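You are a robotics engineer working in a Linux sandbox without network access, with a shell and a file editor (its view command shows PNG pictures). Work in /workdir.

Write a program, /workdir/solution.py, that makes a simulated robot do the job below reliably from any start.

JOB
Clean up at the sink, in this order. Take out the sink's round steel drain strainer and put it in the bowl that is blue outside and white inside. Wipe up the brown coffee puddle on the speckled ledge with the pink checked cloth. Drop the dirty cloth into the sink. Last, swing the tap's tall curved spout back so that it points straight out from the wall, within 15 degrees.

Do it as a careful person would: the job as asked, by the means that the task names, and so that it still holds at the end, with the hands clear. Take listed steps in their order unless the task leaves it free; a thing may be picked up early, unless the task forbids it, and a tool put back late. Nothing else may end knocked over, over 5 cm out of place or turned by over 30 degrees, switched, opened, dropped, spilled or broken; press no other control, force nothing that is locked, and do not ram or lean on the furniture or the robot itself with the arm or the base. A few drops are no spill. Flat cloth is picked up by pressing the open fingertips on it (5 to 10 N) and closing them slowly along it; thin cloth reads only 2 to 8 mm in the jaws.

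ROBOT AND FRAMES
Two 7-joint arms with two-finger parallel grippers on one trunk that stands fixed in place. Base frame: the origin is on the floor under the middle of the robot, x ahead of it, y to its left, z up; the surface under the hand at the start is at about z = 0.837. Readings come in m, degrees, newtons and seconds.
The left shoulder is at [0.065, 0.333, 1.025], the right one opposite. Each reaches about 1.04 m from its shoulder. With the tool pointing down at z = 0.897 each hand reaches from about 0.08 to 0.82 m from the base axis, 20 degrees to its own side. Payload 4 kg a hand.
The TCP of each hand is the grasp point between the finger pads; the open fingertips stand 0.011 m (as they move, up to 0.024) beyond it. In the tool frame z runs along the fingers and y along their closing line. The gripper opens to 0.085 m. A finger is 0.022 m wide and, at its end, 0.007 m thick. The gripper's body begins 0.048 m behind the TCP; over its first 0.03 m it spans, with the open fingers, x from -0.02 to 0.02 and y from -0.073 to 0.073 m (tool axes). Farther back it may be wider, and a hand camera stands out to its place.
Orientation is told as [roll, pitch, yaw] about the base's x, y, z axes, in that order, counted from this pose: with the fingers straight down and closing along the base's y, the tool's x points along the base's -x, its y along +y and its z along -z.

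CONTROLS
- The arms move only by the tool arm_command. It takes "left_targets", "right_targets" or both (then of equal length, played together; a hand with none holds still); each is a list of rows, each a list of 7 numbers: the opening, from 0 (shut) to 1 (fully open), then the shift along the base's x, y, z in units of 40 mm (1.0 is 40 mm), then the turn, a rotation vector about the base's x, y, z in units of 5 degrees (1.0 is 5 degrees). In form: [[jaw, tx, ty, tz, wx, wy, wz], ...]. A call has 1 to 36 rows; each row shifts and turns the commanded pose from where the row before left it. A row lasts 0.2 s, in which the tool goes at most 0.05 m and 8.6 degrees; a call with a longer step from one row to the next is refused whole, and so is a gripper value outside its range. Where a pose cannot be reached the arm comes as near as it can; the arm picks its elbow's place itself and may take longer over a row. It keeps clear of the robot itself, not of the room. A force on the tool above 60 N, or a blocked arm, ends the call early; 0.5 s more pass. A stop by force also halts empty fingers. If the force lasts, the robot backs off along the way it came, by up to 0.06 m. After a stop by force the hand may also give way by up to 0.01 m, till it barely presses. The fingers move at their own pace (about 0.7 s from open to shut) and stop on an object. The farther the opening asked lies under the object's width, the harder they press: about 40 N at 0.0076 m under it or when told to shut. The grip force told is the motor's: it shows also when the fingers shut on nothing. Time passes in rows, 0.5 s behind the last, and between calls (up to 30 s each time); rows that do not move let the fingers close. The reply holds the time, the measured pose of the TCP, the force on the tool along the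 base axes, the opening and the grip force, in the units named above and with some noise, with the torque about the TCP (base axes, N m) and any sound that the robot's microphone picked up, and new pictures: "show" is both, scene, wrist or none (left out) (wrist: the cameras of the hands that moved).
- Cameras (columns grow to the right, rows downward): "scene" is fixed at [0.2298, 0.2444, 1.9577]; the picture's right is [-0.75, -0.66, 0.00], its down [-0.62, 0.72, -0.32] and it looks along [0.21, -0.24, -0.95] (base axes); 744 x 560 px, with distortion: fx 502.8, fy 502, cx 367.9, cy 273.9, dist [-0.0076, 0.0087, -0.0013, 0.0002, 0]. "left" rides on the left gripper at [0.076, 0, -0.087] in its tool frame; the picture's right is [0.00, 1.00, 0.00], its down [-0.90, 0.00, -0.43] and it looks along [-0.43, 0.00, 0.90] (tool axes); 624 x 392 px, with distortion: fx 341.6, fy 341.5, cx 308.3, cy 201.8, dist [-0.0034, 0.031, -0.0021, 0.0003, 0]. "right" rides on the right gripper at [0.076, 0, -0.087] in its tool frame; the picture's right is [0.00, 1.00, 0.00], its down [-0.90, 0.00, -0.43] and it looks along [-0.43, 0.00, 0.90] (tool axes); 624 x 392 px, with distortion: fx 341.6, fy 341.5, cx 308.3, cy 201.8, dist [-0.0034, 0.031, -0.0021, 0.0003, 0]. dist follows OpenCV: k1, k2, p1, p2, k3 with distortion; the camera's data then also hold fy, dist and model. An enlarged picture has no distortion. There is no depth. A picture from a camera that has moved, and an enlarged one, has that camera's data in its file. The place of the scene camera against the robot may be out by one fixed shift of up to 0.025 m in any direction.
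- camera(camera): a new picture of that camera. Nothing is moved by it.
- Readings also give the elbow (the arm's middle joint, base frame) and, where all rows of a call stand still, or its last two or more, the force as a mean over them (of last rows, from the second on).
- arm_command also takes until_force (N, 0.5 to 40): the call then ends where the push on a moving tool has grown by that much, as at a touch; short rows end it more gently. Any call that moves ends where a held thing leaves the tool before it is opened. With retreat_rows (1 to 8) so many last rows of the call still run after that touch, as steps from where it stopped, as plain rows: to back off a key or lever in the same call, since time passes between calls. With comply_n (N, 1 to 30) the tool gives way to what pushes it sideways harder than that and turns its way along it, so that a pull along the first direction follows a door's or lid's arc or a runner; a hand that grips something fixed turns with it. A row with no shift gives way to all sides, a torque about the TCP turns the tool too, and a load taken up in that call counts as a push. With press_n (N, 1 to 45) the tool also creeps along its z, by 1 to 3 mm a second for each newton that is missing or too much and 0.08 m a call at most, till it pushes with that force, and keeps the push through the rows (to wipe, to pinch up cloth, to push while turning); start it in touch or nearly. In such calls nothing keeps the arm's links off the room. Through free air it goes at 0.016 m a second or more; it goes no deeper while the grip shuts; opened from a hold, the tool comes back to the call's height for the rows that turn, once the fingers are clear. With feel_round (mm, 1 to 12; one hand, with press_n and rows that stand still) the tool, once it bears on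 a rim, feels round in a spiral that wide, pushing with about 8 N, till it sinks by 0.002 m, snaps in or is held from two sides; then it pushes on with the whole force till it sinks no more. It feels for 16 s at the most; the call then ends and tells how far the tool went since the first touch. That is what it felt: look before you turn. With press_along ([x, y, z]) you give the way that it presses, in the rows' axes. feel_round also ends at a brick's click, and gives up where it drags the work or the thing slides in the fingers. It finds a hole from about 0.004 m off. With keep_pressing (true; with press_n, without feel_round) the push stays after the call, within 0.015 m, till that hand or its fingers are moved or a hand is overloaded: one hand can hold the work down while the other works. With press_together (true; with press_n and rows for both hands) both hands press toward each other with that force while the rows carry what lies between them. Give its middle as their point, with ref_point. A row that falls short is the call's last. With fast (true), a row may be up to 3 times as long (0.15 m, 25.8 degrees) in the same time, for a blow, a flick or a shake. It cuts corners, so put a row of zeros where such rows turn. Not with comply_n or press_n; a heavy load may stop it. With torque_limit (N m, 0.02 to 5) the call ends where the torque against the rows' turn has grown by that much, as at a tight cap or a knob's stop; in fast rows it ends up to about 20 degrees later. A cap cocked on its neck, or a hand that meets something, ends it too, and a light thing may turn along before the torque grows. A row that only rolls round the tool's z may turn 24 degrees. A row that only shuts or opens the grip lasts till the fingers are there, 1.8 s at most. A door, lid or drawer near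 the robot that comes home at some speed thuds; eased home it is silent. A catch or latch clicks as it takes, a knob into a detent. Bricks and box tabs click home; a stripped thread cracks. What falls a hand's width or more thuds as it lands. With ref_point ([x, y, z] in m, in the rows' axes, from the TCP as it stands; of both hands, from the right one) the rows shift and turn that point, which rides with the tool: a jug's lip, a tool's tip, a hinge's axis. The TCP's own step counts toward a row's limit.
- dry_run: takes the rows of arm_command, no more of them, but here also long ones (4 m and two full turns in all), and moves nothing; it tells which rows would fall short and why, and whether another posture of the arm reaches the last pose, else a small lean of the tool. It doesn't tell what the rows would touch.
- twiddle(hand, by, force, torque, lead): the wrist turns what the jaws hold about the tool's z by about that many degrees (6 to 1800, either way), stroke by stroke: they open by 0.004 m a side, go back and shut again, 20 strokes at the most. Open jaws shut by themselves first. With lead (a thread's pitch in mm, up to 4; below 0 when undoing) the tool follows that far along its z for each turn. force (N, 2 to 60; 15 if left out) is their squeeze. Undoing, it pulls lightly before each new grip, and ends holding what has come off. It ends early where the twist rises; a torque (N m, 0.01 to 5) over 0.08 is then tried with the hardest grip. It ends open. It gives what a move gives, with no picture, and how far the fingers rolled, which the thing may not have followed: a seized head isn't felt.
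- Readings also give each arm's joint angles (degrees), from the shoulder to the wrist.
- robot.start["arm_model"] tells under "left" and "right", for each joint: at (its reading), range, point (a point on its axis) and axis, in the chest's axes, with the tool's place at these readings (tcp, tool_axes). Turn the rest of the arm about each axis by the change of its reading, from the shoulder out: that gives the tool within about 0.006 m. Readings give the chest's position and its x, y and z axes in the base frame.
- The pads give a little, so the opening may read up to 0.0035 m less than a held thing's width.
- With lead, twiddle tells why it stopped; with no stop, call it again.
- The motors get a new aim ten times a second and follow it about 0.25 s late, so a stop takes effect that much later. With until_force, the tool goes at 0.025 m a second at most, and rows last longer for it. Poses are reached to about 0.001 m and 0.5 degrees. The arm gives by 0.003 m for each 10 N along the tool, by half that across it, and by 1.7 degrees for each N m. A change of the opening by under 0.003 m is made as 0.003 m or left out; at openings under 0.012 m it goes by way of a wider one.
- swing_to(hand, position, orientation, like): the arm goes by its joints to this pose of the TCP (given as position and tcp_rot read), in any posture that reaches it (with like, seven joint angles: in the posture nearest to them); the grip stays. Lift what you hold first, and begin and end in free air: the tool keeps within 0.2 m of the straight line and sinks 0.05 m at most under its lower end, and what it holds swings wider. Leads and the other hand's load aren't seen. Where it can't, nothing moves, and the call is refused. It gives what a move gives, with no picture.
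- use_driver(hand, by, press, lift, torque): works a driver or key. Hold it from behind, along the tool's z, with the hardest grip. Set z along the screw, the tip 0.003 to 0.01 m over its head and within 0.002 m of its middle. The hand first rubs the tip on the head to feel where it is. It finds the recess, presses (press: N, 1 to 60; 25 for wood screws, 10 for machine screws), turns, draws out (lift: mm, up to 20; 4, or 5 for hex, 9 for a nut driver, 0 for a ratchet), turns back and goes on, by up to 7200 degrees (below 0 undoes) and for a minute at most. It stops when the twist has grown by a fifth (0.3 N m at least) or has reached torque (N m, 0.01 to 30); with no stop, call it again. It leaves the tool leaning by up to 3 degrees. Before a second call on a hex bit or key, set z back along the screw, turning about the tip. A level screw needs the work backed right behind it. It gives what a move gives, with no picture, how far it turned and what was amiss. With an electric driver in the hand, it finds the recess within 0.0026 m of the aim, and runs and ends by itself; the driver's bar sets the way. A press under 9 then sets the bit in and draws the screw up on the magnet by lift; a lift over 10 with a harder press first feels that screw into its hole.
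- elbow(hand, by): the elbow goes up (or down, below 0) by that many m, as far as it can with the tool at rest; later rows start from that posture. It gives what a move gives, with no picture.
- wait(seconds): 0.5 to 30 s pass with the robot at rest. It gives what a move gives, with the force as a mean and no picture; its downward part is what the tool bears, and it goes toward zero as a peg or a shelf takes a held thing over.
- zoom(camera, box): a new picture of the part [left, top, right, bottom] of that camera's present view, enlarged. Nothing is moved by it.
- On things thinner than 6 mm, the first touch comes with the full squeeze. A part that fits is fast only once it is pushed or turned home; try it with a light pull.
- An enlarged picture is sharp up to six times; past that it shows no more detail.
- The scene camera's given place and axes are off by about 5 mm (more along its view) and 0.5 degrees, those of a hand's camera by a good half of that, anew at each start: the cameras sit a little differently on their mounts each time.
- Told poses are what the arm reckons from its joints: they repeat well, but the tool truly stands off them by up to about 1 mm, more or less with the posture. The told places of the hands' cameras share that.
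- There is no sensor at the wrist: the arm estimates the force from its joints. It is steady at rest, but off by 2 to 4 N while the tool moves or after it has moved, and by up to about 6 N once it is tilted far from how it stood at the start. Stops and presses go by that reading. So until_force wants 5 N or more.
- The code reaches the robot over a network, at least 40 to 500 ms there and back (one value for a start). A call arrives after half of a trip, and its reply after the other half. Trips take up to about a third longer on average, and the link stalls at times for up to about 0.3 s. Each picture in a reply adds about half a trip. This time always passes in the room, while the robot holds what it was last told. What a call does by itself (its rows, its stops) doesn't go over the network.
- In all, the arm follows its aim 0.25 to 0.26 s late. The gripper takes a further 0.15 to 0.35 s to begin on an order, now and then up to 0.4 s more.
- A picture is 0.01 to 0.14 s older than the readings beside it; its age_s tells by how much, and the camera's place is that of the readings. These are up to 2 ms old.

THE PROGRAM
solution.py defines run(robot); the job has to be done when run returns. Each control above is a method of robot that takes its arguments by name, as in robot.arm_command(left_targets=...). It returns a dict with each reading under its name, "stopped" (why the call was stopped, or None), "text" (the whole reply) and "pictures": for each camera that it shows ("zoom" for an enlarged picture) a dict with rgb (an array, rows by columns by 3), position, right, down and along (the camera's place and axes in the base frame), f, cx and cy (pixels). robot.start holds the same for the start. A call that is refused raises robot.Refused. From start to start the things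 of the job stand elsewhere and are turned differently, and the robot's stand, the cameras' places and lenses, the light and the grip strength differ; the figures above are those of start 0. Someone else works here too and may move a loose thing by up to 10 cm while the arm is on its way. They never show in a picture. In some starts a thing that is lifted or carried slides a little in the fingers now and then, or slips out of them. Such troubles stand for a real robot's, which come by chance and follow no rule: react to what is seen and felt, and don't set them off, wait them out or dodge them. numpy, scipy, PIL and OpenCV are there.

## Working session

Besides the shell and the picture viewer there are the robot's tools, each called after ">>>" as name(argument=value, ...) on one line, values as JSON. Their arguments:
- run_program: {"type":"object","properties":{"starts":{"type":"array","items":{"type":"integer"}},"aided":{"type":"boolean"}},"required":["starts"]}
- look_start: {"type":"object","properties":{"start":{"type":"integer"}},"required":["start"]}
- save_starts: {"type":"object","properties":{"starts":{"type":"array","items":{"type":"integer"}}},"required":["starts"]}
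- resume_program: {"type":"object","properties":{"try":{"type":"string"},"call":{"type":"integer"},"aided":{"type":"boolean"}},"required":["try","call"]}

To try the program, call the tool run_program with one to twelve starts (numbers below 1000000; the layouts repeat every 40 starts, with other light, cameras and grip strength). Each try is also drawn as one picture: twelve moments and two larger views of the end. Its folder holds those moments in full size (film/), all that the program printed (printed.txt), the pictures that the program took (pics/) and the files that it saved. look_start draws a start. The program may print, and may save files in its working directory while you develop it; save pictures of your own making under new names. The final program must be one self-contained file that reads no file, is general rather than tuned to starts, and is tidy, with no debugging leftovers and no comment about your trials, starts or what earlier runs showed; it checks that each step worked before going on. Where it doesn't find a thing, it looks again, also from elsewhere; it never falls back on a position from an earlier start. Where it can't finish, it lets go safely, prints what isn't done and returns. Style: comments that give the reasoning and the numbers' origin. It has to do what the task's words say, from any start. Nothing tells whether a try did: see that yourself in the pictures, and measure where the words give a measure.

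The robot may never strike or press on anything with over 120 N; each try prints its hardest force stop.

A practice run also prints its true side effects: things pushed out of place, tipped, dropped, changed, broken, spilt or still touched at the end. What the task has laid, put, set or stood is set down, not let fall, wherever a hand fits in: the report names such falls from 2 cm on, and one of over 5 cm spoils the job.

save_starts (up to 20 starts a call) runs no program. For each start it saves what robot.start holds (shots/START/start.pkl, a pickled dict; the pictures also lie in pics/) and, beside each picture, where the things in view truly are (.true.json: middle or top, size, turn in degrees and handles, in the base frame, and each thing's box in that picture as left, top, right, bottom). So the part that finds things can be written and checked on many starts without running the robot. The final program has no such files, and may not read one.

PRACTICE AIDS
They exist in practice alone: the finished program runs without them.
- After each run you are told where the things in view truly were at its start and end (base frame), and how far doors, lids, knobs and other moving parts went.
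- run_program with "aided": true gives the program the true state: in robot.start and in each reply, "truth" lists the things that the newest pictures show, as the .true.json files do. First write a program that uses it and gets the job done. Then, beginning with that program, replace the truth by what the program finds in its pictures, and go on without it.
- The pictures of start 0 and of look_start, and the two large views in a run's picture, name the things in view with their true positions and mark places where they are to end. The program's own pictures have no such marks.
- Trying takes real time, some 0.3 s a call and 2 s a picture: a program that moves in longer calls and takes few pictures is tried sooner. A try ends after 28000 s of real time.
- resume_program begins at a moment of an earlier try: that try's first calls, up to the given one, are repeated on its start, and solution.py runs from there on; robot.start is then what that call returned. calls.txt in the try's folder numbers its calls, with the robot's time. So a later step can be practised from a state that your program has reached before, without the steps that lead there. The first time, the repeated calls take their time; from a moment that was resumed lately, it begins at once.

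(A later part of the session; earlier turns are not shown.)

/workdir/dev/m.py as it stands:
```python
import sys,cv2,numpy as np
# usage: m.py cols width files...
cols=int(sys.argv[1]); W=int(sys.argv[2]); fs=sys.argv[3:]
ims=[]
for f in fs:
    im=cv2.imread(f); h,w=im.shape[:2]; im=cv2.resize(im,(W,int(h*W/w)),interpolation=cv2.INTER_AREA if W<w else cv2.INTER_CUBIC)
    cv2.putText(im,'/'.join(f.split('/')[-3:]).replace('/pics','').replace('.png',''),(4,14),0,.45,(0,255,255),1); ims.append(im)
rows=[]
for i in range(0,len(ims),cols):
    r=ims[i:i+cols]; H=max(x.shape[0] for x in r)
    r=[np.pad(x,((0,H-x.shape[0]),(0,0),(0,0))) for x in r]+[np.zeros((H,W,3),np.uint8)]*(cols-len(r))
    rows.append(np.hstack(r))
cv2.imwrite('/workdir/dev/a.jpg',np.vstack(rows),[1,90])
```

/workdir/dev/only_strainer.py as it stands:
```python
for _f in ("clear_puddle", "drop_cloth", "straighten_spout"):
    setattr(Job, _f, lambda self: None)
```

>>> run_program(starts=[2,3,4,6,7,9,10,11,13,14,15,16], aided=true)

```text
start 2: the program ran to its end; ended at 41 s after 25 calls; force stops 0; side effects: none; picture: runs/011_start2/film.png
truly, at the start (base frame, m): sink strainer middle [0.843, 0.301, 0.62], turned -78.0 degrees; cereal bowl middle [0.449, -0.216, 0.871], turned -128.0 degrees; checked cloth middle [0.612, 0.213, 0.847], its own corners [[0.541, 0.163, 0.848], [0.537, 0.245, 0.842], [0.537, 0.247, 0.855], [0.534, 0.18, 0.852]], 19% lying open; sink top [0.839, 0.304, 0.643], turned -90.0 degrees
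truly, at the end (base frame, m): sink strainer middle [0.451, -0.214, 0.863], turned -125.0 degrees; cereal bowl middle [0.449, -0.216, 0.871], turned -128.0 degrees; checked cloth middle [0.612, 0.213, 0.847], its own corners [[0.541, 0.163, 0.848], [0.537, 0.245, 0.842], [0.537, 0.247, 0.855], [0.534, 0.18, 0.852]], 19% lying open; sink top [0.839, 0.304, 0.643], turned -90.0 degrees; cleaner spray trigger middle [0.392, -0.77, 1.014], turned to -0.0 degrees (shut 0.0, open 22.0); cleaner spray head middle [0.414, -0.778, 0.953], turned -20.0 degrees; nozzle cap middle [0.437, -0.885, 1.031], turned -110.0 degrees; sponge middle [0.312, -0.675, 0.853]; cleaner spray bottle middle [0.432, -0.785, 0.921], turned -20.0 degrees; mug middle [0.31, -0.778, 0.884], turned 70.0 degrees; sink plug middle [0.427, -0.675, 0.851], turned -90.0 degrees; washing-up liquid middle [0.437, -0.885, 0.935], turned -110.0 degrees
truly, parts that move: tap nozzle turns from 0 (shut) to 28 (open) degrees: -0 at the start, -0 to -0 on the way, -0 at the end; tap lever turns from 0 (shut) to 90 (open) degrees: 0 at the start, 0 to 0 on the way, 0 at the end; top counter drawer slides from 0 (shut) to 380 (open) mm: 0 at the start, 0 to 0 on the way, 0 at the end; cleaner spray trigger turns from 0 (shut) to 22 (open) degrees: -0 at the start, -0 to -0 on the way, -0 at the end
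Done: find the sink
Done: put the strainer in the bowl
Done: wipe up the puddle
Done: drop the cloth into the sink
Done: swing the spout straight

start 3: the program ran to its end; ended at 42 s after 25 calls; force stops 0; side effects: none; picture: runs/011_start3/film.png
truly, at the start (base frame, m): sink strainer middle [0.793, 0.201, 0.62], turned -78.0 degrees; cereal bowl middle [0.441, -0.149, 0.871], turned 61.0 degrees; checked cloth middle [0.562, 0.113, 0.847], its own corners [[0.491, 0.063, 0.848], [0.487, 0.145, 0.842], [0.487, 0.147, 0.855], [0.484, 0.08, 0.852]], 19% lying open; sink top [0.789, 0.204, 0.643], turned -90.0 degrees; tap spout middle [0.999, 0.203, 1.075], turned to 45.0 degrees (shut 0.0, open 60.0)
truly, at the end (base frame, m): sink strainer middle [0.441, -0.146, 0.863], turned -120.0 degrees; cereal bowl middle [0.441, -0.149, 0.871], turned 61.0 degrees; checked cloth middle [0.562, 0.113, 0.847], its own corners [[0.491, 0.063, 0.848], [0.487, 0.145, 0.842], [0.487, 0.147, 0.855], [0.484, 0.08, 0.852]], 19% lying open; sink top [0.789, 0.204, 0.643], turned -90.0 degrees; tap spout middle [0.999, 0.203, 1.075], turned to 45.0 degrees (shut 0.0, open 60.0); cleaner spray head middle [0.392, -0.732, 0.953], turned -20.0 degrees; cleaner spray trigger middle [0.37, -0.724, 1.014], turned to -0.0 degrees (shut 0.0, open 22.0); nozzle cap middle [0.415, -0.839, 1.031], turned -110.0 degrees; cleaner spray bottle middle [0.41, -0.739, 0.921], turned -20.0 degrees; mug middle [0.288, -0.732, 0.884], turned 70.0 degrees; sponge middle [0.29, -0.629, 0.853]; top counter drawer middle [0.437, -0.414, 0.685], slid to 0.0 (shut 0.0, open 0.38); washing-up liquid middle [0.415, -0.839, 0.935], turned -110.0 degrees; sink plug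 middle [0.405, -0.629, 0.851], turned -90.0 degrees; tumbler middle [0.29, -0.846, 0.883], turned -90.0 degrees
truly, parts that move: tap spout turns from 0 (shut) to 60 (open) degrees: 45 at the start, 45 to 45 on the way, 45 at the end; cleaner spray trigger turns from 0 (shut) to 22 (open) degrees: -0 at the start, -0 to -0 on the way, -0 at the end; tap nozzle turns from 0 (shut) to 28 (open) degrees: -0 at the start, -0 to -0 on the way, -0 at the end; tap hose turns from 0 (shut) to 22 (open) degrees: -0 at the start, -0 to -0 on the way, -0 at the end; tap lever turns from 0 (shut) to 90 (open) degrees: 0 at the start, 0 to 0 on the way, 0 at the end; top counter drawer slides from 0 (shut) to 380 (open) mm: 0 at the start, 0 to 0 on the way, 0 at the end
Done: find the sink
Done: put the strainer in the bowl
Done: wipe up the puddle
Done: drop the cloth into the sink
Done: swing the spout straight

start 4: the program ran to its end; ended at 43 s after 25 calls; force stops 0; side effects: none; picture: runs/011_start4/film.png
truly, at the start (base frame, m): sink strainer middle [0.793, 0.201, 0.62], turned -78.0 degrees; cereal bowl middle [0.325, -0.325, 0.871], turned 82.0 degrees; checked cloth middle [0.562, 0.113, 0.847], its own corners [[0.491, 0.063, 0.848], [0.487, 0.145, 0.842], [0.487, 0.147, 0.855], [0.484, 0.08, 0.852]], 19% lying open; sink top [0.789, 0.204, 0.643], turned -90.0 degrees; tap spout middle [0.999, 0.203, 1.075], turned to 45.0 degrees (shut 0.0, open 60.0)
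truly, at the end (base frame, m): sink strainer middle [0.324, -0.327, 0.863], turned -136.0 degrees; cereal bowl middle [0.325, -0.325, 0.871], turned 83.0 degrees; checked cloth middle [0.562, 0.113, 0.847], its own corners [[0.491, 0.063, 0.848], [0.487, 0.145, 0.842], [0.487, 0.147, 0.855], [0.484, 0.08, 0.852]], 19% lying open; sink top [0.789, 0.204, 0.643], turned -90.0 degrees; tap spout middle [0.999, 0.203, 1.075], turned to 45.0 degrees (shut 0.0, open 60.0); top counter drawer middle [0.437, -0.414, 0.685], slid to 0.0 (shut 0.0, open 0.38); cleaner spray trigger middle [0.342, -0.87, 1.014], turned to -0.0 degrees (shut 0.0, open 22.0); cleaner spray head middle [0.364, -0.879, 0.953], turned -20.0 degrees; sponge middle [0.262, -0.775, 0.853]; nozzle cap middle [0.387, -0.985, 1.031], turned -110.0 degrees; cleaner spray bottle middle [0.382, -0.885, 0.921], turned -20.0 degrees; sink plug middle [0.377, -0.775, 0.851], turned -90.0 degrees
truly, parts that move: tap spout turns from 0 (shut) to 60 (open) degrees: 45 at the start, 45 to 45 on the way, 45 at the end; tap nozzle turns from 0 (shut) to 28 (open) degrees: -0 at the start, -0 to -0 on the way, -0 at the end; tap hose turns from 0 (shut) to 22 (open) degrees: -0 at the start, -0 to -0 on the way, -0 at the end; tap lever turns from 0 (shut) to 90 (open) degrees: 0 at the start, 0 to 0 on the way, 0 at the end; top counter drawer slides from 0 (shut) to 380 (open) mm: 0 at the start, 0 to 0 on the way, 0 at the end; middle counter drawer slides from 0 (shut) to 380 (open) mm: 0 at the start, 0 to 0 on the way, 0 at the end; cleaner spray trigger turns from 0 (shut) to 22 (open) degrees: -0 at the start, -0 to -0 on the way, -0 at the end
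Done: find the sink
Done: put the strainer in the bowl
Done: wipe up the puddle
Done: drop the cloth into the sink
Done: swing the spout straight

start 6: the program ran to its end; ended at 40 s after 25 calls; force stops 0; side effects: none; picture: runs/011_start6/film.png
truly, at the start (base frame, m): sink strainer middle [0.793, 0.251, 0.62], turned -78.0 degrees; cereal bowl middle [0.404, -0.152, 0.871], turned -103.0 degrees; checked cloth middle [0.562, 0.163, 0.847], its own corners [[0.491, 0.113, 0.848], [0.487, 0.195, 0.842], [0.487, 0.197, 0.855], [0.484, 0.13, 0.852]], 19% lying open; sink top [0.789, 0.254, 0.643], turned -90.0 degrees; tap spout middle [0.999, 0.253, 1.075], turned to 45.0 degrees (shut 0.0, open 60.0)
truly, at the end (base frame, m): sink strainer middle [0.405, -0.15, 0.863], turned -125.0 degrees; cereal bowl middle [0.404, -0.152, 0.871], turned -103.0 degrees; checked cloth middle [0.562, 0.163, 0.847], its own corners [[0.491, 0.113, 0.848], [0.487, 0.195, 0.842], [0.487, 0.197, 0.855], [0.484, 0.13, 0.852]], 19% lying open; sink top [0.789, 0.254, 0.643], turned -90.0 degrees; tap spout middle [0.999, 0.253, 1.075], turned to 45.0 degrees (shut 0.0, open 60.0); cleaner spray head middle [0.392, -0.641, 0.953], turned -20.0 degrees; cleaner spray trigger middle [0.37, -0.632, 1.014], turned to -0.0 degrees (shut 0.0, open 22.0); nozzle cap middle [0.415, -0.747, 1.031], turned -110.0 degrees; cleaner spray bottle middle [0.41, -0.647, 0.921], turned -20.0 degrees; mug middle [0.288, -0.64, 0.884], turned 70.0 degrees; washing-up liquid middle [0.415, -0.747, 0.935], turned -110.0 degrees; top counter drawer middle [0.437, -0.364, 0.685], slid to 0.0 (shut 0.0, open 0.38); tumbler middle [0.29, -0.754, 0.883], turned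 -90.0 degrees; sponge middle [0.29, -0.537, 0.853]; sink plug middle [0.405, -0.537, 0.851], turned -90.0 degrees
truly, parts that move: tap spout turns from 0 (shut) to 60 (open) degrees: 45 at the start, 45 to 45 on the way, 45 at the end; cleaner spray trigger turns from 0 (shut) to 22 (open) degrees: -0 at the start, -0 to -0 on the way, -0 at the end; tap nozzle turns from 0 (shut) to 28 (open) degrees: -0 at the start, -0 to -0 on the way, -0 at the end; tap hose turns from 0 (shut) to 22 (open) degrees: -0 at the start, -0 to -0 on the way, -0 at the end; tap lever turns from 0 (shut) to 90 (open) degrees: 0 at the start, 0 to 0 on the way, 0 at the end; top counter drawer slides from 0 (shut) to 380 (open) mm: 0 at the start, 0 to 0 on the way, 0 at the end
Done: find the sink
Done: put the strainer in the bowl
Done: wipe up the puddle
Done: drop the cloth into the sink
Done: swing the spout straight

start 7: the program ran to its end; ended at 42 s after 25 calls; force stops 0; side effects: none; picture: runs/011_start7/film.png
truly, at the start (base frame, m): sink strainer middle [0.793, 0.201, 0.62], turned -78.0 degrees; cereal bowl middle [0.342, -0.074, 0.871], turned -50.0 degrees; checked cloth middle [0.562, 0.113, 0.847], its own corners [[0.491, 0.063, 0.848], [0.487, 0.145, 0.842], [0.487, 0.147, 0.855], [0.484, 0.08, 0.852]], 19% lying open; sink top [0.789, 0.204, 0.643], turned -90.0 degrees; tap spout middle [0.999, 0.203, 1.075], turned to 45.0 degrees (shut 0.0, open 60.0)
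truly, at the end (base frame, m): sink strainer middle [0.343, -0.072, 0.863], turned -122.0 degrees; cereal bowl middle [0.342, -0.074, 0.871], turned -50.0 degrees; checked cloth middle [0.562, 0.113, 0.847], its own corners [[0.491, 0.063, 0.848], [0.487, 0.145, 0.842], [0.487, 0.147, 0.855], [0.484, 0.08, 0.852]], 19% lying open; sink top [0.789, 0.204, 0.643], turned -90.0 degrees; tap spout middle [0.999, 0.203, 1.075], turned to 45.0 degrees (shut 0.0, open 60.0); cleaner spray trigger middle [0.37, -0.788, 1.014], turned to -0.0 degrees (shut 0.0, open 22.0); cleaner spray head middle [0.392, -0.797, 0.953], turned -20.0 degrees; nozzle cap middle [0.415, -0.903, 1.031], turned -110.0 degrees; sponge middle [0.29, -0.693, 0.853]; cleaner spray bottle middle [0.41, -0.803, 0.921], turned -20.0 degrees; mug middle [0.288, -0.796, 0.884], turned 70.0 degrees; sink plug middle [0.405, -0.693, 0.851], turned -90.0 degrees
truly, parts that move: tap spout turns from 0 (shut) to 60 (open) degrees: 45 at the start, 45 to 45 on the way, 45 at the end; cleaner spray trigger turns from 0 (shut) to 22 (open) degrees: -0 at the start, -0 to -0 on the way, -0 at the end; tap nozzle turns from 0 (shut) to 28 (open) degrees: -0 at the start, -0 to -0 on the way, -0 at the end; tap hose turns from 0 (shut) to 22 (open) degrees: -0 at the start, -0 to -0 on the way, -0 at the end; tap lever turns from 0 (shut) to 90 (open) degrees: 0 at the start, 0 to 0 on the way, 0 at the end; top counter drawer slides from 0 (shut) to 380 (open) mm: 0 at the start, 0 to 0 on the way, 0 at the end
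Done: find the sink
Done: put the strainer in the bowl
Done: wipe up the puddle
Done: drop the cloth into the sink
Done: swing the spout straight

start 9: the program ran to its end; ended at 41 s after 25 calls; force stops 0; side effects: none; picture: runs/011_start9/film.png
truly, at the start (base frame, m): sink strainer middle [0.793, 0.251, 0.62], turned -78.0 degrees; cereal bowl middle [0.441, -0.127, 0.871], turned -71.0 degrees; checked cloth middle [0.562, 0.163, 0.847], its own corners [[0.491, 0.113, 0.848], [0.487, 0.195, 0.842], [0.487, 0.197, 0.855], [0.484, 0.13, 0.852]], 19% lying open; sink top [0.789, 0.254, 0.643], turned -90.0 degrees
truly, at the end (base frame, m): sink strainer middle [0.44, -0.123, 0.864], turned -119.0 degrees; cereal bowl middle [0.441, -0.126, 0.871], turned -71.0 degrees; checked cloth middle [0.562, 0.163, 0.847], its own corners [[0.491, 0.113, 0.848], [0.487, 0.195, 0.842], [0.487, 0.197, 0.855], [0.484, 0.13, 0.852]], 19% lying open; sink top [0.789, 0.254, 0.643], turned -90.0 degrees; cleaner spray trigger middle [0.37, -0.769, 1.014], turned to -0.0 degrees (shut 0.0, open 22.0); cleaner spray head middle [0.392, -0.778, 0.953], turned -20.0 degrees; nozzle cap middle [0.415, -0.884, 1.031], turned -110.0 degrees; cleaner spray bottle middle [0.41, -0.784, 0.921], turned -20.0 degrees; sponge middle [0.29, -0.674, 0.853]; mug middle [0.288, -0.776, 0.884], turned 70.0 degrees; sink plug middle [0.405, -0.674, 0.851], turned -90.0 degrees; washing-up liquid middle [0.415, -0.884, 0.935], turned -110.0 degrees
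truly, parts that move: cleaner spray trigger turns from 0 (shut) to 22 (open) degrees: -0 at the start, -0 to -0 on the way, -0 at the end; tap nozzle turns from 0 (shut) to 28 (open) degrees: -0 at the start, -0 to -0 on the way, -0 at the end
Done: find the sink
Done: put the strainer in the bowl
Done: wipe up the puddle
Done: drop the cloth into the sink
Done: swing the spout straight

start 10: the program ran to its end; ended at 64 s after 42 calls; force stops 0; side effects: none; picture: runs/011_start10/film.png
truly, at the start (base frame, m): sink strainer middle [0.793, 0.251, 0.62], turned -78.0 degrees; cereal bowl middle [0.298, -0.01, 0.871], turned 161.0 degrees; checked cloth middle [0.562, 0.163, 0.847], its own corners [[0.491, 0.113, 0.848], [0.487, 0.195, 0.842], [0.487, 0.197, 0.855], [0.484, 0.13, 0.852]], 19% lying open; sink top [0.789, 0.254, 0.643], turned -90.0 degrees; tap spout middle [0.999, 0.253, 1.075], turned to 45.0 degrees (shut 0.0, open 60.0)
truly, at the end (base frame, m): sink strainer middle [0.793, 0.253, 0.62], turned -80.0 degrees; cereal bowl middle [0.298, -0.01, 0.871], turned 161.0 degrees; checked cloth middle [0.562, 0.163, 0.847], its own corners [[0.491, 0.113, 0.848], [0.487, 0.195, 0.842], [0.487, 0.197, 0.855], [0.484, 0.13, 0.852]], 19% lying open; sink top [0.789, 0.254, 0.643], turned -90.0 degrees; tap spout middle [0.999, 0.253, 1.075], turned to 45.0 degrees (shut 0.0, open 60.0); tap nozzle middle [0.878, 0.151, 1.048], turned to -0.0 degrees (shut 0.0, open 28.0); cleaner spray head middle [0.392, -0.658, 0.953], turned -20.0 degrees; cleaner spray trigger middle [0.37, -0.649, 1.014], turned to -0.0 degrees (shut 0.0, open 22.0); tap lever middle [0.959, 0.255, 0.96], turned to 0.0 degrees (shut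 0.0, open 90.0); nozzle cap middle [0.415, -0.764, 1.031], turned -110.0 degrees; tap hose middle [0.956, 0.22, 1.183], turned to -0.0 degrees (shut 0.0, open 22.0); cleaner spray bottle middle [0.41, -0.664, 0.921], turned -20.0 degrees; mug middle [0.288, -0.657, 0.884], turned 70.0 degrees; washing-up liquid middle [0.415, -0.764, 0.935], turned -110.0 degrees; sponge middle [0.29, -0.554, 0.853]; tumbler middle [0.29, -0.771, 0.883], turned -90.0 degrees
truly, parts that move: tap spout turns from 0 (shut) to 60 (open) degrees: 45 at the start, 45 to 45 on the way, 45 at the end; cleaner spray trigger turns from 0 (shut) to 22 (open) degrees: -0 at the start, -0 to -0 on the way, -0 at the end; tap nozzle turns from 0 (shut) to 28 (open) degrees: -0 at the start, -0 to -0 on the way, -0 at the end; tap hose turns from 0 (shut) to 22 (open) degrees: -0 at the start, -0 to -0 on the way, -0 at the end; tap lever turns from 0 (shut) to 90 (open) degrees: 0 at the start, 0 to 0 on the way, 0 at the end
Done: find the sink
Trying again: the fingers met something on their way to the knob
Trying again: the fingers met something on their way to the knob
Trying again: the fingers met something on their way to the knob
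Trying again: the fingers met something on their way to the knob
Not done: put the strainer in the bowl; wipe up the puddle; drop the cloth into the sink; swing the spout straight (the fingers met something on their way to the knob)

start 11: the program ran to its end; ended at 42 s after 25 calls; force stops 0; side effects: none; picture: runs/011_start11/film.png
truly, at the start (base frame, m): sink strainer middle [0.843, 0.301, 0.62], turned -78.0 degrees; cereal bowl middle [0.45, -0.199, 0.871], turned 137.0 degrees; checked cloth middle [0.612, 0.213, 0.847], its own corners [[0.541, 0.163, 0.848], [0.537, 0.245, 0.842], [0.537, 0.247, 0.855], [0.534, 0.18, 0.852]], 19% lying open; sink top [0.839, 0.304, 0.643], turned -90.0 degrees; tap spout middle [1.049, 0.303, 1.075], turned to 45.0 degrees (shut 0.0, open 60.0)
truly, at the end (base frame, m): sink strainer middle [0.452, -0.198, 0.863], turned -124.0 degrees; cereal bowl middle [0.45, -0.199, 0.871], turned 137.0 degrees; checked cloth middle [0.612, 0.213, 0.847], its own corners [[0.541, 0.163, 0.848], [0.537, 0.245, 0.842], [0.537, 0.247, 0.855], [0.534, 0.18, 0.852]], 19% lying open; sink top [0.839, 0.304, 0.643], turned -90.0 degrees; tap spout middle [1.049, 0.303, 1.075], turned to 45.0 degrees (shut 0.0, open 60.0); cleaner spray trigger middle [0.42, -0.732, 1.014], turned to -0.0 degrees (shut 0.0, open 22.0); cleaner spray head middle [0.442, -0.74, 0.953], turned -20.0 degrees; top counter drawer middle [0.487, -0.314, 0.685], slid to 0.0 (shut 0.0, open 0.38); mug middle [0.338, -0.739, 0.884], turned 70.0 degrees; cleaner spray bottle middle [0.46, -0.746, 0.921], turned -20.0 degrees; sponge middle [0.34, -0.636, 0.853]; washing-up liquid middle [0.465, -0.846, 0.935], turned -110.0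 degrees; sink plug middle [0.455, -0.636, 0.851], turned -90.0 degrees; tumbler middle [0.34, -0.853, 0.883], turned -90.0 degrees
truly, parts that move: tap spout turns from 0 (shut) to 60 (open) degrees: 45 at the start, 45 to 45 on the way, 45 at the end; tap nozzle turns from 0 (shut) to 28 (open) degrees: -0 at the start, -0 to -0 on the way, -0 at the end; tap hose turns from 0 (shut) to 22 (open) degrees: -0 at the start, -0 to -0 on the way, -0 at the end; tap lever turns from 0 (shut) to 90 (open) degrees: 0 at the start, 0 to 0 on the way, 0 at the end; top counter drawer slides from 0 (shut) to 380 (open) mm: 0 at the start, 0 to 0 on the way, 0 at the end; cleaner spray trigger turns from 0 (shut) to 22 (open) degrees: -0 at the start, -0 to -0 on the way, -0 at the end
Done: find the sink
Done: put the strainer in the bowl
Done: wipe up the puddle
Done: drop the cloth into the sink
Done: swing the spout straight

start 13: the program ran to its end; ended at 45 s after 25 calls; force stops 0; side effects: none; picture: runs/011_start13/film.png
truly, at the start (base frame, m): sink strainer middle [0.793, 0.301, 0.62], turned -78.0 degrees; cereal bowl middle [0.375, -0.253, 0.871], turned 93.0 degrees; checked cloth middle [0.562, 0.213, 0.847], its own corners [[0.491, 0.163, 0.848], [0.487, 0.245, 0.842], [0.487, 0.247, 0.855], [0.484, 0.18, 0.852]], 19% lying open; sink top [0.789, 0.304, 0.643], turned -90.0 degrees; tap spout middle [0.999, 0.303, 1.075], turned to 45.0 degrees (shut 0.0, open 60.0)
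truly, at the end (base frame, m): sink strainer middle [0.374, -0.25, 0.863], turned -132.0 degrees; cereal bowl middle [0.375, -0.253, 0.871], turned 93.0 degrees; checked cloth middle [0.562, 0.213, 0.847], its own corners [[0.491, 0.163, 0.848], [0.487, 0.245, 0.842], [0.487, 0.247, 0.855], [0.484, 0.18, 0.852]], 19% lying open; sink top [0.789, 0.304, 0.643], turned -90.0 degrees; tap spout middle [0.999, 0.303, 1.075], turned to 45.0 degrees (shut 0.0, open 60.0); cleaner spray head middle [0.392, -0.721, 0.953], turned -20.0 degrees; cleaner spray trigger middle [0.37, -0.712, 1.014], turned to -0.0 degrees (shut 0.0, open 22.0); nozzle cap middle [0.415, -0.827, 1.031], turned -110.0 degrees; top counter drawer middle [0.437, -0.314, 0.685], slid to 0.0 (shut 0.0, open 0.38); cleaner spray bottle middle [0.41, -0.727, 0.921], turned -20.0 degrees; mug middle [0.288, -0.719, 0.884], turned 70.0 degrees; sponge middle [0.29, -0.617, 0.853]; sink plug middle [0.405, -0.617, 0.851], turned -90.0 degrees; washing-up liquid middle [0.415, -0.827, 0.935], turned -110.0 degrees; tumbler middle [0.29, -0.834, 0.883], turned -90.0 degrees
truly, parts that move: tap spout turns from 0 (shut) to 60 (open) degrees: 45 at the start, 45 to 45 on the way, 45 at the end; tap nozzle turns from 0 (shut) to 28 (open) degrees: -0 at the start, -0 to -0 on the way, -0 at the end; tap hose turns from 0 (shut) to 22 (open) degrees: -0 at the start, -0 to -0 on the way, -0 at the end; tap lever turns from 0 (shut) to 90 (open) degrees: 0 at the start, 0 to 0 on the way, 0 at the end; top counter drawer slides from 0 (shut) to 380 (open) mm: 0 at the start, 0 to 0 on the way, 0 at the end; cleaner spray trigger turns from 0 (shut) to 22 (open) degrees: -0 at the start, -0 to -0 on the way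, -0 at the end
Done: find the sink
Done: put the strainer in the bowl
Done: wipe up the puddle
Done: drop the cloth into the sink
Done: swing the spout straight

start 14: the program ran to its end; ended at 52 s after 25 calls; force stops 0; side effects: none; picture: runs/011_start14/film.png
truly, at the start (base frame, m): sink strainer middle [0.793, 0.201, 0.62], turned -78.0 degrees; cereal bowl middle [0.369, 0.006, 0.871], turned -53.0 degrees; checked cloth middle [0.562, 0.113, 0.847], its own corners [[0.491, 0.063, 0.848], [0.487, 0.145, 0.842], [0.487, 0.147, 0.855], [0.484, 0.08, 0.852]], 19% lying open; sink top [0.789, 0.204, 0.643], turned -90.0 degrees; tap spout middle [0.999, 0.203, 1.075], turned to 45.0 degrees (shut 0.0, open 60.0)
truly, at the end (base frame, m): sink strainer middle [0.37, 0.009, 0.863], turned -114.0 degrees; cereal bowl middle [0.369, 0.006, 0.871], turned -53.0 degrees; checked cloth middle [0.562, 0.113, 0.847], its own corners [[0.491, 0.063, 0.848], [0.487, 0.145, 0.842], [0.487, 0.147, 0.855], [0.484, 0.08, 0.852]], 19% lying open; sink top [0.789, 0.204, 0.643], turned -90.0 degrees; tap spout middle [0.999, 0.203, 1.075], turned to 45.0 degrees (shut 0.0, open 60.0); cleaner spray trigger middle [0.37, -0.787, 1.014], turned to -0.0 degrees (shut 0.0, open 22.0); cleaner spray head middle [0.392, -0.796, 0.953], turned -20.0 degrees; nozzle cap middle [0.415, -0.902, 1.031], turned -110.0 degrees; sponge middle [0.29, -0.692, 0.853]; cleaner spray bottle middle [0.41, -0.802, 0.921], turned -20.0 degrees; mug middle [0.288, -0.795, 0.884], turned 70.0 degrees; sink plug middle [0.405, -0.692, 0.851], turned -90.0 degrees
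truly, parts that move: tap spout turns from 0 (shut) to 60 (open) degrees: 45 at the start, 45 to 45 on the way, 45 at the end; tap nozzle turns from 0 (shut) to 28 (open) degrees: -0 at the start, -0 to -0 on the way, -0 at the end; tap hose turns from 0 (shut) to 22 (open) degrees: -0 at the start, -0 to -0 on the way, -0 at the end; tap lever turns from 0 (shut) to 90 (open) degrees: 0 at the start, 0 to 0 on the way, 0 at the end; right sink cupboard door turns from 0 (shut) to 100 (open) degrees: 0 at the start, 0 to 0 on the way, 0 at the end; cleaner spray trigger turns from 0 (shut) to 22 (open) degrees: -0 at the start, -0 to -0 on the way, -0 at the end
Done: find the sink
Done: put the strainer in the bowl
Done: wipe up the puddle
Done: drop the cloth into the sink
Done: swing the spout straight

start 15: the program ran to its end; ended at 42 s after 25 calls; force stops 0; side effects: none; picture: runs/011_start15/film.png
truly, at the start (base frame, m): sink strainer middle [0.793, 0.251, 0.62], turned -78.0 degrees; cereal bowl middle [0.287, 0.048, 0.871], turned 7.0 degrees; checked cloth middle [0.562, 0.163, 0.847], its own corners [[0.491, 0.113, 0.848], [0.487, 0.195, 0.842], [0.487, 0.197, 0.855], [0.484, 0.13, 0.852]], 19% lying open; sink top [0.789, 0.254, 0.643], turned -90.0 degrees; tap spout middle [0.999, 0.253, 1.075], turned to 45.0 degrees (shut 0.0, open 60.0)
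truly, at the end (base frame, m): sink strainer middle [0.285, 0.048, 0.863], turned -119.0 degrees; cereal bowl middle [0.287, 0.048, 0.871], turned 7.0 degrees; checked cloth middle [0.562, 0.163, 0.847], its own corners [[0.491, 0.113, 0.848], [0.487, 0.195, 0.842], [0.487, 0.197, 0.855], [0.484, 0.13, 0.852]], 19% lying open; sink top [0.789, 0.254, 0.643], turned -90.0 degrees; tap spout middle [0.999, 0.253, 1.075], turned to 45.0 degrees (shut 0.0, open 60.0); cleaner spray head middle [0.392, -0.682, 0.953], turned -20.0 degrees; cleaner spray trigger middle [0.37, -0.673, 1.014], turned to -0.0 degrees (shut 0.0, open 22.0); nozzle cap middle [0.415, -0.788, 1.031], turned -110.0 degrees; cleaner spray bottle middle [0.41, -0.688, 0.921], turned -20.0 degrees; mug middle [0.288, -0.68, 0.884], turned 70.0 degrees; washing-up liquid middle [0.415, -0.788, 0.935], turned -110.0 degrees; sponge middle [0.29, -0.578, 0.853]; tumbler middle [0.29, -0.795, 0.883], turned -90.0 degrees; sink plug middle [0.405, -0.578, 0.851], turned -90.0 degrees
truly, parts that move: tap spout turns from 0 (shut) to 60 (open) degrees: 45 at the start, 45 to 45 on the way, 45 at the end; cleaner spray trigger turns from 0 (shut) to 22 (open) degrees: -0 at the start, -0 to -0 on the way, -0 at the end; tap nozzle turns from 0 (shut) to 28 (open) degrees: -0 at the start, -0 to -0 on the way, -0 at the end; tap hose turns from 0 (shut) to 22 (open) degrees: -0 at the start, -0 to -0 on the way, -0 at the end; tap lever turns from 0 (shut) to 90 (open) degrees: 0 at the start, 0 to 0 on the way, 0 at the end; right sink cupboard door turns from 0 (shut) to 100 (open) degrees: 0 at the start, 0 to 0 on the way, 0 at the end
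Done: find the sink
Done: put the strainer in the bowl
Done: wipe up the puddle
Done: drop the cloth into the sink
Done: swing the spout straight

start 16: the program ran to its end; ended at 44 s after 25 calls; force stops 0; side effects: none; picture: runs/011_start16/film.png
truly, at the start (base frame, m): sink strainer middle [0.793, 0.251, 0.62], turned -78.0 degrees; cereal bowl middle [0.324, -0.288, 0.871], turned -142.0 degrees; checked cloth middle [0.562, 0.163, 0.847], its own corners [[0.491, 0.113, 0.848], [0.487, 0.195, 0.842], [0.487, 0.197, 0.855], [0.484, 0.13, 0.852]], 19% lying open; sink top [0.789, 0.254, 0.643], turned -90.0 degrees; tap spout middle [0.999, 0.253, 1.075], turned to 45.0 degrees (shut 0.0, open 60.0)
truly, at the end (base frame, m): sink strainer middle [0.323, -0.286, 0.863], turned -138.0 degrees; cereal bowl middle [0.324, -0.288, 0.871], turned -142.0 degrees; checked cloth middle [0.562, 0.163, 0.847], its own corners [[0.491, 0.113, 0.848], [0.487, 0.195, 0.842], [0.487, 0.197, 0.855], [0.484, 0.13, 0.852]], 19% lying open; sink top [0.789, 0.254, 0.643], turned -90.0 degrees; tap spout middle [0.999, 0.253, 1.075], turned to 45.0 degrees (shut 0.0, open 60.0); cleaner spray trigger middle [0.37, -0.772, 1.014], turned to -0.0 degrees (shut 0.0, open 22.0); cleaner spray head middle [0.392, -0.781, 0.953], turned -20.0 degrees; top counter drawer middle [0.437, -0.364, 0.685], slid to 0.0 (shut 0.0, open 0.38); nozzle cap middle [0.415, -0.887, 1.031], turned -110.0 degrees; cleaner spray bottle middle [0.41, -0.787, 0.921], turned -20.0 degrees; sponge middle [0.29, -0.677, 0.853]; mug middle [0.288, -0.779, 0.884], turned 70.0 degrees; sink plug middle [0.405, -0.677, 0.851], turned -90.0 degrees; washing-up liquid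 middle [0.415, -0.887, 0.935], turned -110.0 degrees
truly, parts that move: tap spout turns from 0 (shut) to 60 (open) degrees: 45 at the start, 45 to 45 on the way, 45 at the end; tap nozzle turns from 0 (shut) to 28 (open) degrees: -0 at the start, -0 to -0 on the way, -0 at the end; tap hose turns from 0 (shut) to 22 (open) degrees: -0 at the start, -0 to -0 on the way, -0 at the end; tap lever turns from 0 (shut) to 90 (open) degrees: 0 at the start, 0 to 0 on the way, 0 at the end; top counter drawer slides from 0 (shut) to 380 (open) mm: 0 at the start, 0 to 0 on the way, 0 at the end; middle counter drawer slides from 0 (shut) to 380 (open) mm: 0 at the start, 0 to 0 on the way, 0 at the end; cleaner spray trigger turns from 0 (shut) to 22 (open) degrees: -0 at the start, -0 to -0 on the way, -0 at the end
Done: find the sink
Done: put the strainer in the bowl
Done: wipe up the puddle
Done: drop the cloth into the sink
Done: swing the spout straight
```

```bash
cd /workdir
ls runs/011_start10 runs/011_start10/pics | grep -v json | tr '\n' ' '; sed -n 12,60p runs/011_start10/log.txt | grep -v "truth: \[('strainer', \[0.793, 0.251" | cut -c1-230; for s in 2 3 4 6 7 9 11 13 14 15 16; do echo $s $(grep -E "#(13|14|21) " runs/011_start$s/log.txt | grep -oE "p=\[[^]]*\]|gap=[0-9.]*|stopped" | tr '\n' ' ') $(grep fit_hole runs/011_start$s/log.txt | tail -3 | head -1 | cut -c25-); done
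```

```text
runs/011_start10: calls.txt film film.png log.txt pics printed.txt solution.py  runs/011_start10/pics: 000_left.png 000_right.png 000_scene.png 002_scene.png 005_left.png 007_left.png 009_left.png 010_zoom.png 013_left.png 018_left.png 019_zoom.png 021_left.png 026_left.png 027_zoom.png 030_left.png 035_left.png 036_zoom.png 038_left.png 043_left.png 044_zoom.png 047_left.png   #5 arm_command left n=8 {} t=17.0 p=[0.6882, 0.2615, 1.0861] r=[0.1, 19.8, 174.2] q=[ 8 30  4 62 -3 68  1] F=[0.9, 0.2, -1.3] gap=0.03 gf=0.1 real=7 
  #6 camera {'camera': 'left'} t=17.0
     find_drains -> ((0.888, [0.7937 0.2599 0.638 ])) [0.1s]
** Done: find the sink
  #7 arm_command left n=5 {} t=19.0 p=[0.6829, 0.2694, 0.96] r=[-0.1, 20.2, 174.1] q=[ 8 33  3 80 -3 46  3] F=[1.4, -0.1, 0.0] gap=0.03 gf=0.0 real=5 
  #8 camera {'camera': 'left'} t=19.0
  #9 zoom {'camera': 'left', 'box': [255, 63, 359, 169]} t=19.0
     find_hole_patterns -> ((0.844, [0.7948 0.2554 0.603 ]), (0.306, [0.79   0.2378 0.603 ])) [0.0s]
     fit_hole_pattern -> (1.013, [0.794  0.2556 0.6092]) [0.0s]
     find_hole_patterns -> ((0.427, [0.7884 0.2562 0.643 ])) [0.0s]
     fit_hole_pattern -> (1.021, [0.794  0.2556 0.6093]) [0.0s]
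  #10 arm_command left n=9 {} t=21.9 p=[0.7795, 0.2572, 0.7029] r=[0.2, 16.2, 174.1] q=[ 7 67  2 61 -4 36  3] F=[1.7, -0.1, 0.6] gap=0.03 gf=0.1 real=11 
  #11 camera {'camera': 'left'} t=21.9
     find_hole_patterns -> ((0.780, [0.7955 0.2547 0.603 ]), (0.309, [0.8011 0.2723 0.603 ]), (0.306, [0.7875 0.2563 0.603 ])) [0.0s]
     fit_hole_pattern -> (0.978, [0.7964 0.2548 0.6061]) [0.0s]
     find_hole_patterns -> () [0.0s]
  #12 arm_command left n=3 {} t=23.3 p=[0.794, 0.2546, 0.6638] r=[0.2, 16.3, 174.1] q=[ 7 72  3 55 -4 36  3] F=[0.6, 0.0, 0.3] gap=0.03 gf=0.0 real=5 
  #13 arm_command left n=6 {'until_force': 8.0} t=24.9 p=[0.7954, 0.2547, 0.6531] r=[0.1, 16.3, 174.1] q=[ 7 74  3 54 -4 36  3] F=[0.1, 0.7, 1.4] gap=0.03 gf=0.1 real=5 stopped in row 5 (left hand): the force on the tool changed b
       truth: [('strainer', [0.794, 0.251, 0.62], 0, -78.0), ('bowl', [0.298, -0.01, 0.871], 0, 161.0), ('cloth', [0.562, 0.163, 0.847], None, None)]
** Trying again: the fingers met something on their way to the knob
  #14 arm_command left n=11 {} t=27.8 p=[0.6834, 0.2707, 0.9593] r=[-0.2, 19.7, 174.5] q=[ 7 34  3 80 -2 47  2] F=[1.4, -0.1, 0.7] gap=0.03 gf=0.0 real=8 
       truth: [('strainer', [0.794, 0.251, 0.62], 0, -78.0), ('bowl', [0.298, -0.01, 0.871], 0, 161.0), ('cloth', [0.562, 0.163, 0.847], None, None)]
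  #15 camera {'camera': 'left'} t=27.8
       truth: [('strainer', [0.794, 0.251, 0.62], 0, -78.0), ('bowl', [0.298, -0.01, 0.871], 0, 161.0), ('cloth', [0.562, 0.163, 0.847], None, None)]
  #16 zoom {'camera': 'left', 'box': [257, 61, 361, 167]} t=27.8
     find_hole_patterns -> ((0.853, [0.7956 0.2554 0.603 ]), (0.312, [0.7908 0.2378 0.603 ])) [0.0s]
     fit_hole_pattern -> (1.015, [0.7948 0.2555 0.6084]) [0.0s]
     find_hole_patterns -> ((0.424, [0.7892 0.2562 0.643 ])) [0.0s]
     fit_hole_pattern -> (1.022, [0.7948 0.2555 0.6088]) [0.0s]
  #17 arm_command left n=9 {} t=30.7 p=[0.7801, 0.2571, 0.7032] r=[0.1, 15.9, 174.6] q=[ 7 67  2 60 -4 37  2] F=[2.1, 0.0, -0.3] gap=0.03 gf=0.1 real=10 
       truth: [('strainer', [0.794, 0.251, 0.62], 0, -78.0), ('bowl', [0.298, -0.01, 0.871], 0, 161.0), ('cloth', [0.562, 0.163, 0.847], None, None)]
  #18 camera {'camera': 'left'} t=30.7
       truth: [('strainer', [0.794, 0.251, 0.62], 0, -78.0), ('bowl', [0.298, -0.01, 0.871], 0, 161.0), ('cloth', [0.562, 0.163, 0.847], None, None)]
     find_hole_patterns -> ((0.760, [0.7963 0.2546 0.603 ]), (0.313, [0.7931 0.2474 0.603 ])) [0.0s]
     fit_hole_pattern -> (0.962, [0.7972 0.2548 0.6064]) [0.0s]
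     find_hole_patterns -> () [0.0s]
  #19 arm_command left n=3 {} t=32.2 p=[0.7954, 0.2547, 0.6636] r=[0.1, 15.9, 174.6] q=[ 7 73  2 54 -4 38  2] F=[0.6, -0.5, 0.1] gap=0.03 gf=0.1 real=5 
       truth: [('strainer', [0.794, 0.251, 0.62], 0, -78.0), ('bowl', [0.298, -0.01, 0.871], 0, 161.0), ('cloth', [0.562, 0.163, 0.847], None, None)]
  #20 arm_command left n=6 {'until_force': 8.0} t=33.8 p=[0.7953, 0.2549, 0.6525] r=[0.0, 15.9, 174.6] q=[ 7 74  2 53 -4 37  2] F=[2.0, -0.6, 0.2] gap=0.03 gf=0.0 real=5 stopped in row 5 (left hand): the force on the tool changed 
       truth: [('strainer', [0.794, 0.252, 0.62], 0, -79.0), ('bowl', [0.298, -0.01, 0.871], 0, 161.0), ('cloth', [0.562, 0.163, 0.847], None, None)]
** Trying again: the fingers met something on their way to the knob
  #21 arm_command left n=11 {} t=36.6 p=[0.6839, 0.27, 0.9604] r=[0.3, 20.2, 174.4] q=[ 6 33  2 80 -2 46  2] F=[1.6, -0.3, 0.2] gap=0.03 gf=0.0 real=17 
2 p=[0.8432, 0.3037, 0.6351] gap=0.0305 p=[0.8424, 0.3031, 0.6347] gap=0.0111 p=[0.4508, -0.2135, 0.8778] gap=0.0108 stopped (0.959, [0.8442 0.3034 0.6095]) [0.0s]
3 p=[0.794, 0.2004, 0.6357] gap=0.0293 p=[0.7939, 0.2005, 0.6354] gap=0.0108 p=[0.442, -0.147, 0.8789] gap=0.0108 stopped (0.950, [0.7953 0.2009 0.6058]) [0.0s]
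4 p=[0.7951, 0.1991, 0.6333] gap=0.03 p=[0.7949, 0.1991, 0.6342] gap=0.0107 p=[0.3243, -0.3285, 0.8774] gap=0.0107 stopped (0.973, [0.7967 0.1983 0.6128]) [0.0s]
6 p=[0.7918, 0.251, 0.6339] gap=0.0294 p=[0.7919, 0.2509, 0.634] gap=0.0109 p=[0.4041, -0.1494, 0.8773] gap=0.0109 stopped (1.008, [0.793 0.2518 0.6091]) [0.0s]
7 p=[0.794, 0.201, 0.6341] gap=0.0296 p=[0.7939, 0.2011, 0.6343] gap=0.0108 p=[0.3431, -0.073, 0.8866] gap=0.0108 stopped (0.955, [0.7955 0.2013 0.6061]) [0.0s]
9 p=[0.7931, 0.251, 0.6343] gap=0.03 p=[0.793, 0.2508, 0.6342] gap=0.0108 p=[0.4393, -0.1243, 0.8781] gap=0.0108 stopped (0.931, [0.7944 0.2498 0.5993]) [0.0s]
11 p=[0.8385, 0.3027, 0.6327] gap=0.0296 p=[0.8384, 0.3029, 0.6336] gap=0.0112 p=[0.4502, -0.1957, 0.8771] gap=0.0108 stopped (0.972, [0.8408 0.3025 0.6072]) [0.0s]
13 p=[0.7878, 0.304, 0.634] gap=0.0296 p=[0.788, 0.3038, 0.6342] gap=0.0109 p=[0.3725, -0.2462, 0.8775] gap=0.0109 stopped (0.975, [0.7895 0.3028 0.6067]) [0.0s]
14 p=[0.7915, 0.2026, 0.6338] gap=0.0299 p=[0.7912, 0.2027, 0.6336] gap=0.0109 p=[0.3683, 0.0103, 0.8769] gap=0.0109 stopped (0.976, [0.7929 0.2024 0.6075]) [0.0s]
15 p=[0.7931, 0.2493, 0.6343] gap=0.03 p=[0.7932, 0.2494, 0.6346] gap=0.0108 p=[0.2853, 0.0479, 0.8793] gap=0.0108 stopped (0.924, [0.7953 0.2494 0.607 ]) [0.0s]
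16 p=[0.7925, 0.2509, 0.6334] gap=0.0293 p=[0.7923, 0.2509, 0.6336] gap=0.0108 p=[0.3232, -0.2854, 0.877] gap=0.0108 stopped (0.961, [0.7943 0.2503 0.6043]) [0.0s]
```

```bash
cd /workdir; grep -E "truth" runs/011_start7/log.txt | cut -c1-80 | uniq | head -20; grep -E "#(1[3-9]|2[0-3]) " runs/011_start7/log.txt | cut -c1-200; python3 dev/m.py 2 780 runs/011_start10/pics/013_left.png runs/011_start7/pics/013_left.png runs/011_start7/pics/02[1-4]_left.png
```

```text
       truth: [('strainer', [0.793, 0.201, 0.62], 0, -78.0), ('bowl', [0.342, -0
       truth: [('strainer', [0.794, 0.202, 0.62], 0, -78.0), ('bowl', [0.342, -0
       truth: [('strainer', [0.793, 0.203, 0.685], 0, -78.0), ('bowl', [0.342, -
       truth: [('strainer', [0.341, -0.088, 0.982], 1, -124.0), ('bowl', [0.342,
       truth: [('strainer', [0.341, -0.088, 0.981], 1, -124.0), ('bowl', [0.342,
       truth: [('strainer', [0.344, -0.072, 0.932], 0, -122.0), ('bowl', [0.342,
       truth: [('strainer', [0.343, -0.072, 0.883], 0, -122.0), ('bowl', [0.342,
       truth: [('strainer', [0.343, -0.072, 0.863], 0, -122.0), ('bowl', [0.342,
  #13 arm_command left n=7 {'until_force': 8.0} t=25.0 p=[0.794, 0.201, 0.6341] r=[-0.1, 15.9, 169.7] q=[10 77  1 50 -1 37  1] F=[0.7, 0.8, -1.0] gap=0.0296 gf=0.0 real=3 
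  #14 arm_command left n=2 {} t=26.7 p=[0.7939, 0.2011, 0.6343] r=[-0.1, 15.9, 169.7] q=[10 77  1 50 -1 37  1] F=[0.3, 0.6, -0.7] gap=0.0108 gf=42.2 real=4 
  #15 arm_command left n=7 {} t=28.7 p=[0.7934, 0.2017, 0.6998] r=[-0.1, 15.9, 169.6] q=[10 70  1 53 -1 41  1] F=[-1.1, 2.2, 1.8] gap=0.0108 gf=41.6 real=4 
  #16 arm_command left n=21 {} t=33.5 p=[0.3403, -0.089, 0.9995] r=[0.1, 16.3, 123.8] q=[ 44  19 -16  96   8  50  -7] F=[0.6, 4.7, 0.1] gap=0.0108 gf=41.8 real=7 
  #17 camera {'camera': 'left'} t=33.5
  #18 arm_command left n=3 {} t=35.1 p=[0.3437, -0.0725, 0.9499] r=[0.1, 15.9, 125.3] q=[ 43  21 -15 103   9  41  -8] F=[1.0, 1.6, -0.7] gap=0.0108 gf=41.2 real=3 
  #19 camera {'camera': 'left'} t=35.1
  #20 arm_command left n=4 {} t=36.9 p=[0.3424, -0.0726, 0.9061] r=[0.1, 15.9, 125.2] q=[ 45  25 -14 107  11  34 -10] F=[0.3, 1.3, 0.5] gap=0.0108 gf=42.0 real=4 
  #21 arm_command left n=10 {'until_force': 6.0} t=38.8 p=[0.3431, -0.073, 0.8866] r=[0.1, 15.9, 125.2] q=[ 45  27 -13 108  12  30 -11] F=[1.3, 2.0, 3.1] gap=0.0108 gf=41.9 real=4 stopped in row 6 (le
  #22 arm_command left n=2 {} t=40.2 p=[0.3431, -0.073, 0.8866] r=[0.1, 15.9, 125.2] q=[ 45  27 -13 108  12  30 -11] F=[1.2, 2.0, 2.6] gap=0.0296 gf=0.1 real=4 
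  #23 arm_command left n=4 {} t=41.6 p=[0.3423, -0.0719, 1.0006] r=[0.1, 16.0, 125.2] q=[ 42  18 -17  97   7  50  -6] F=[-0.5, 0.0, 0.9] gap=0.0296 gf=0.1 real=2 
```

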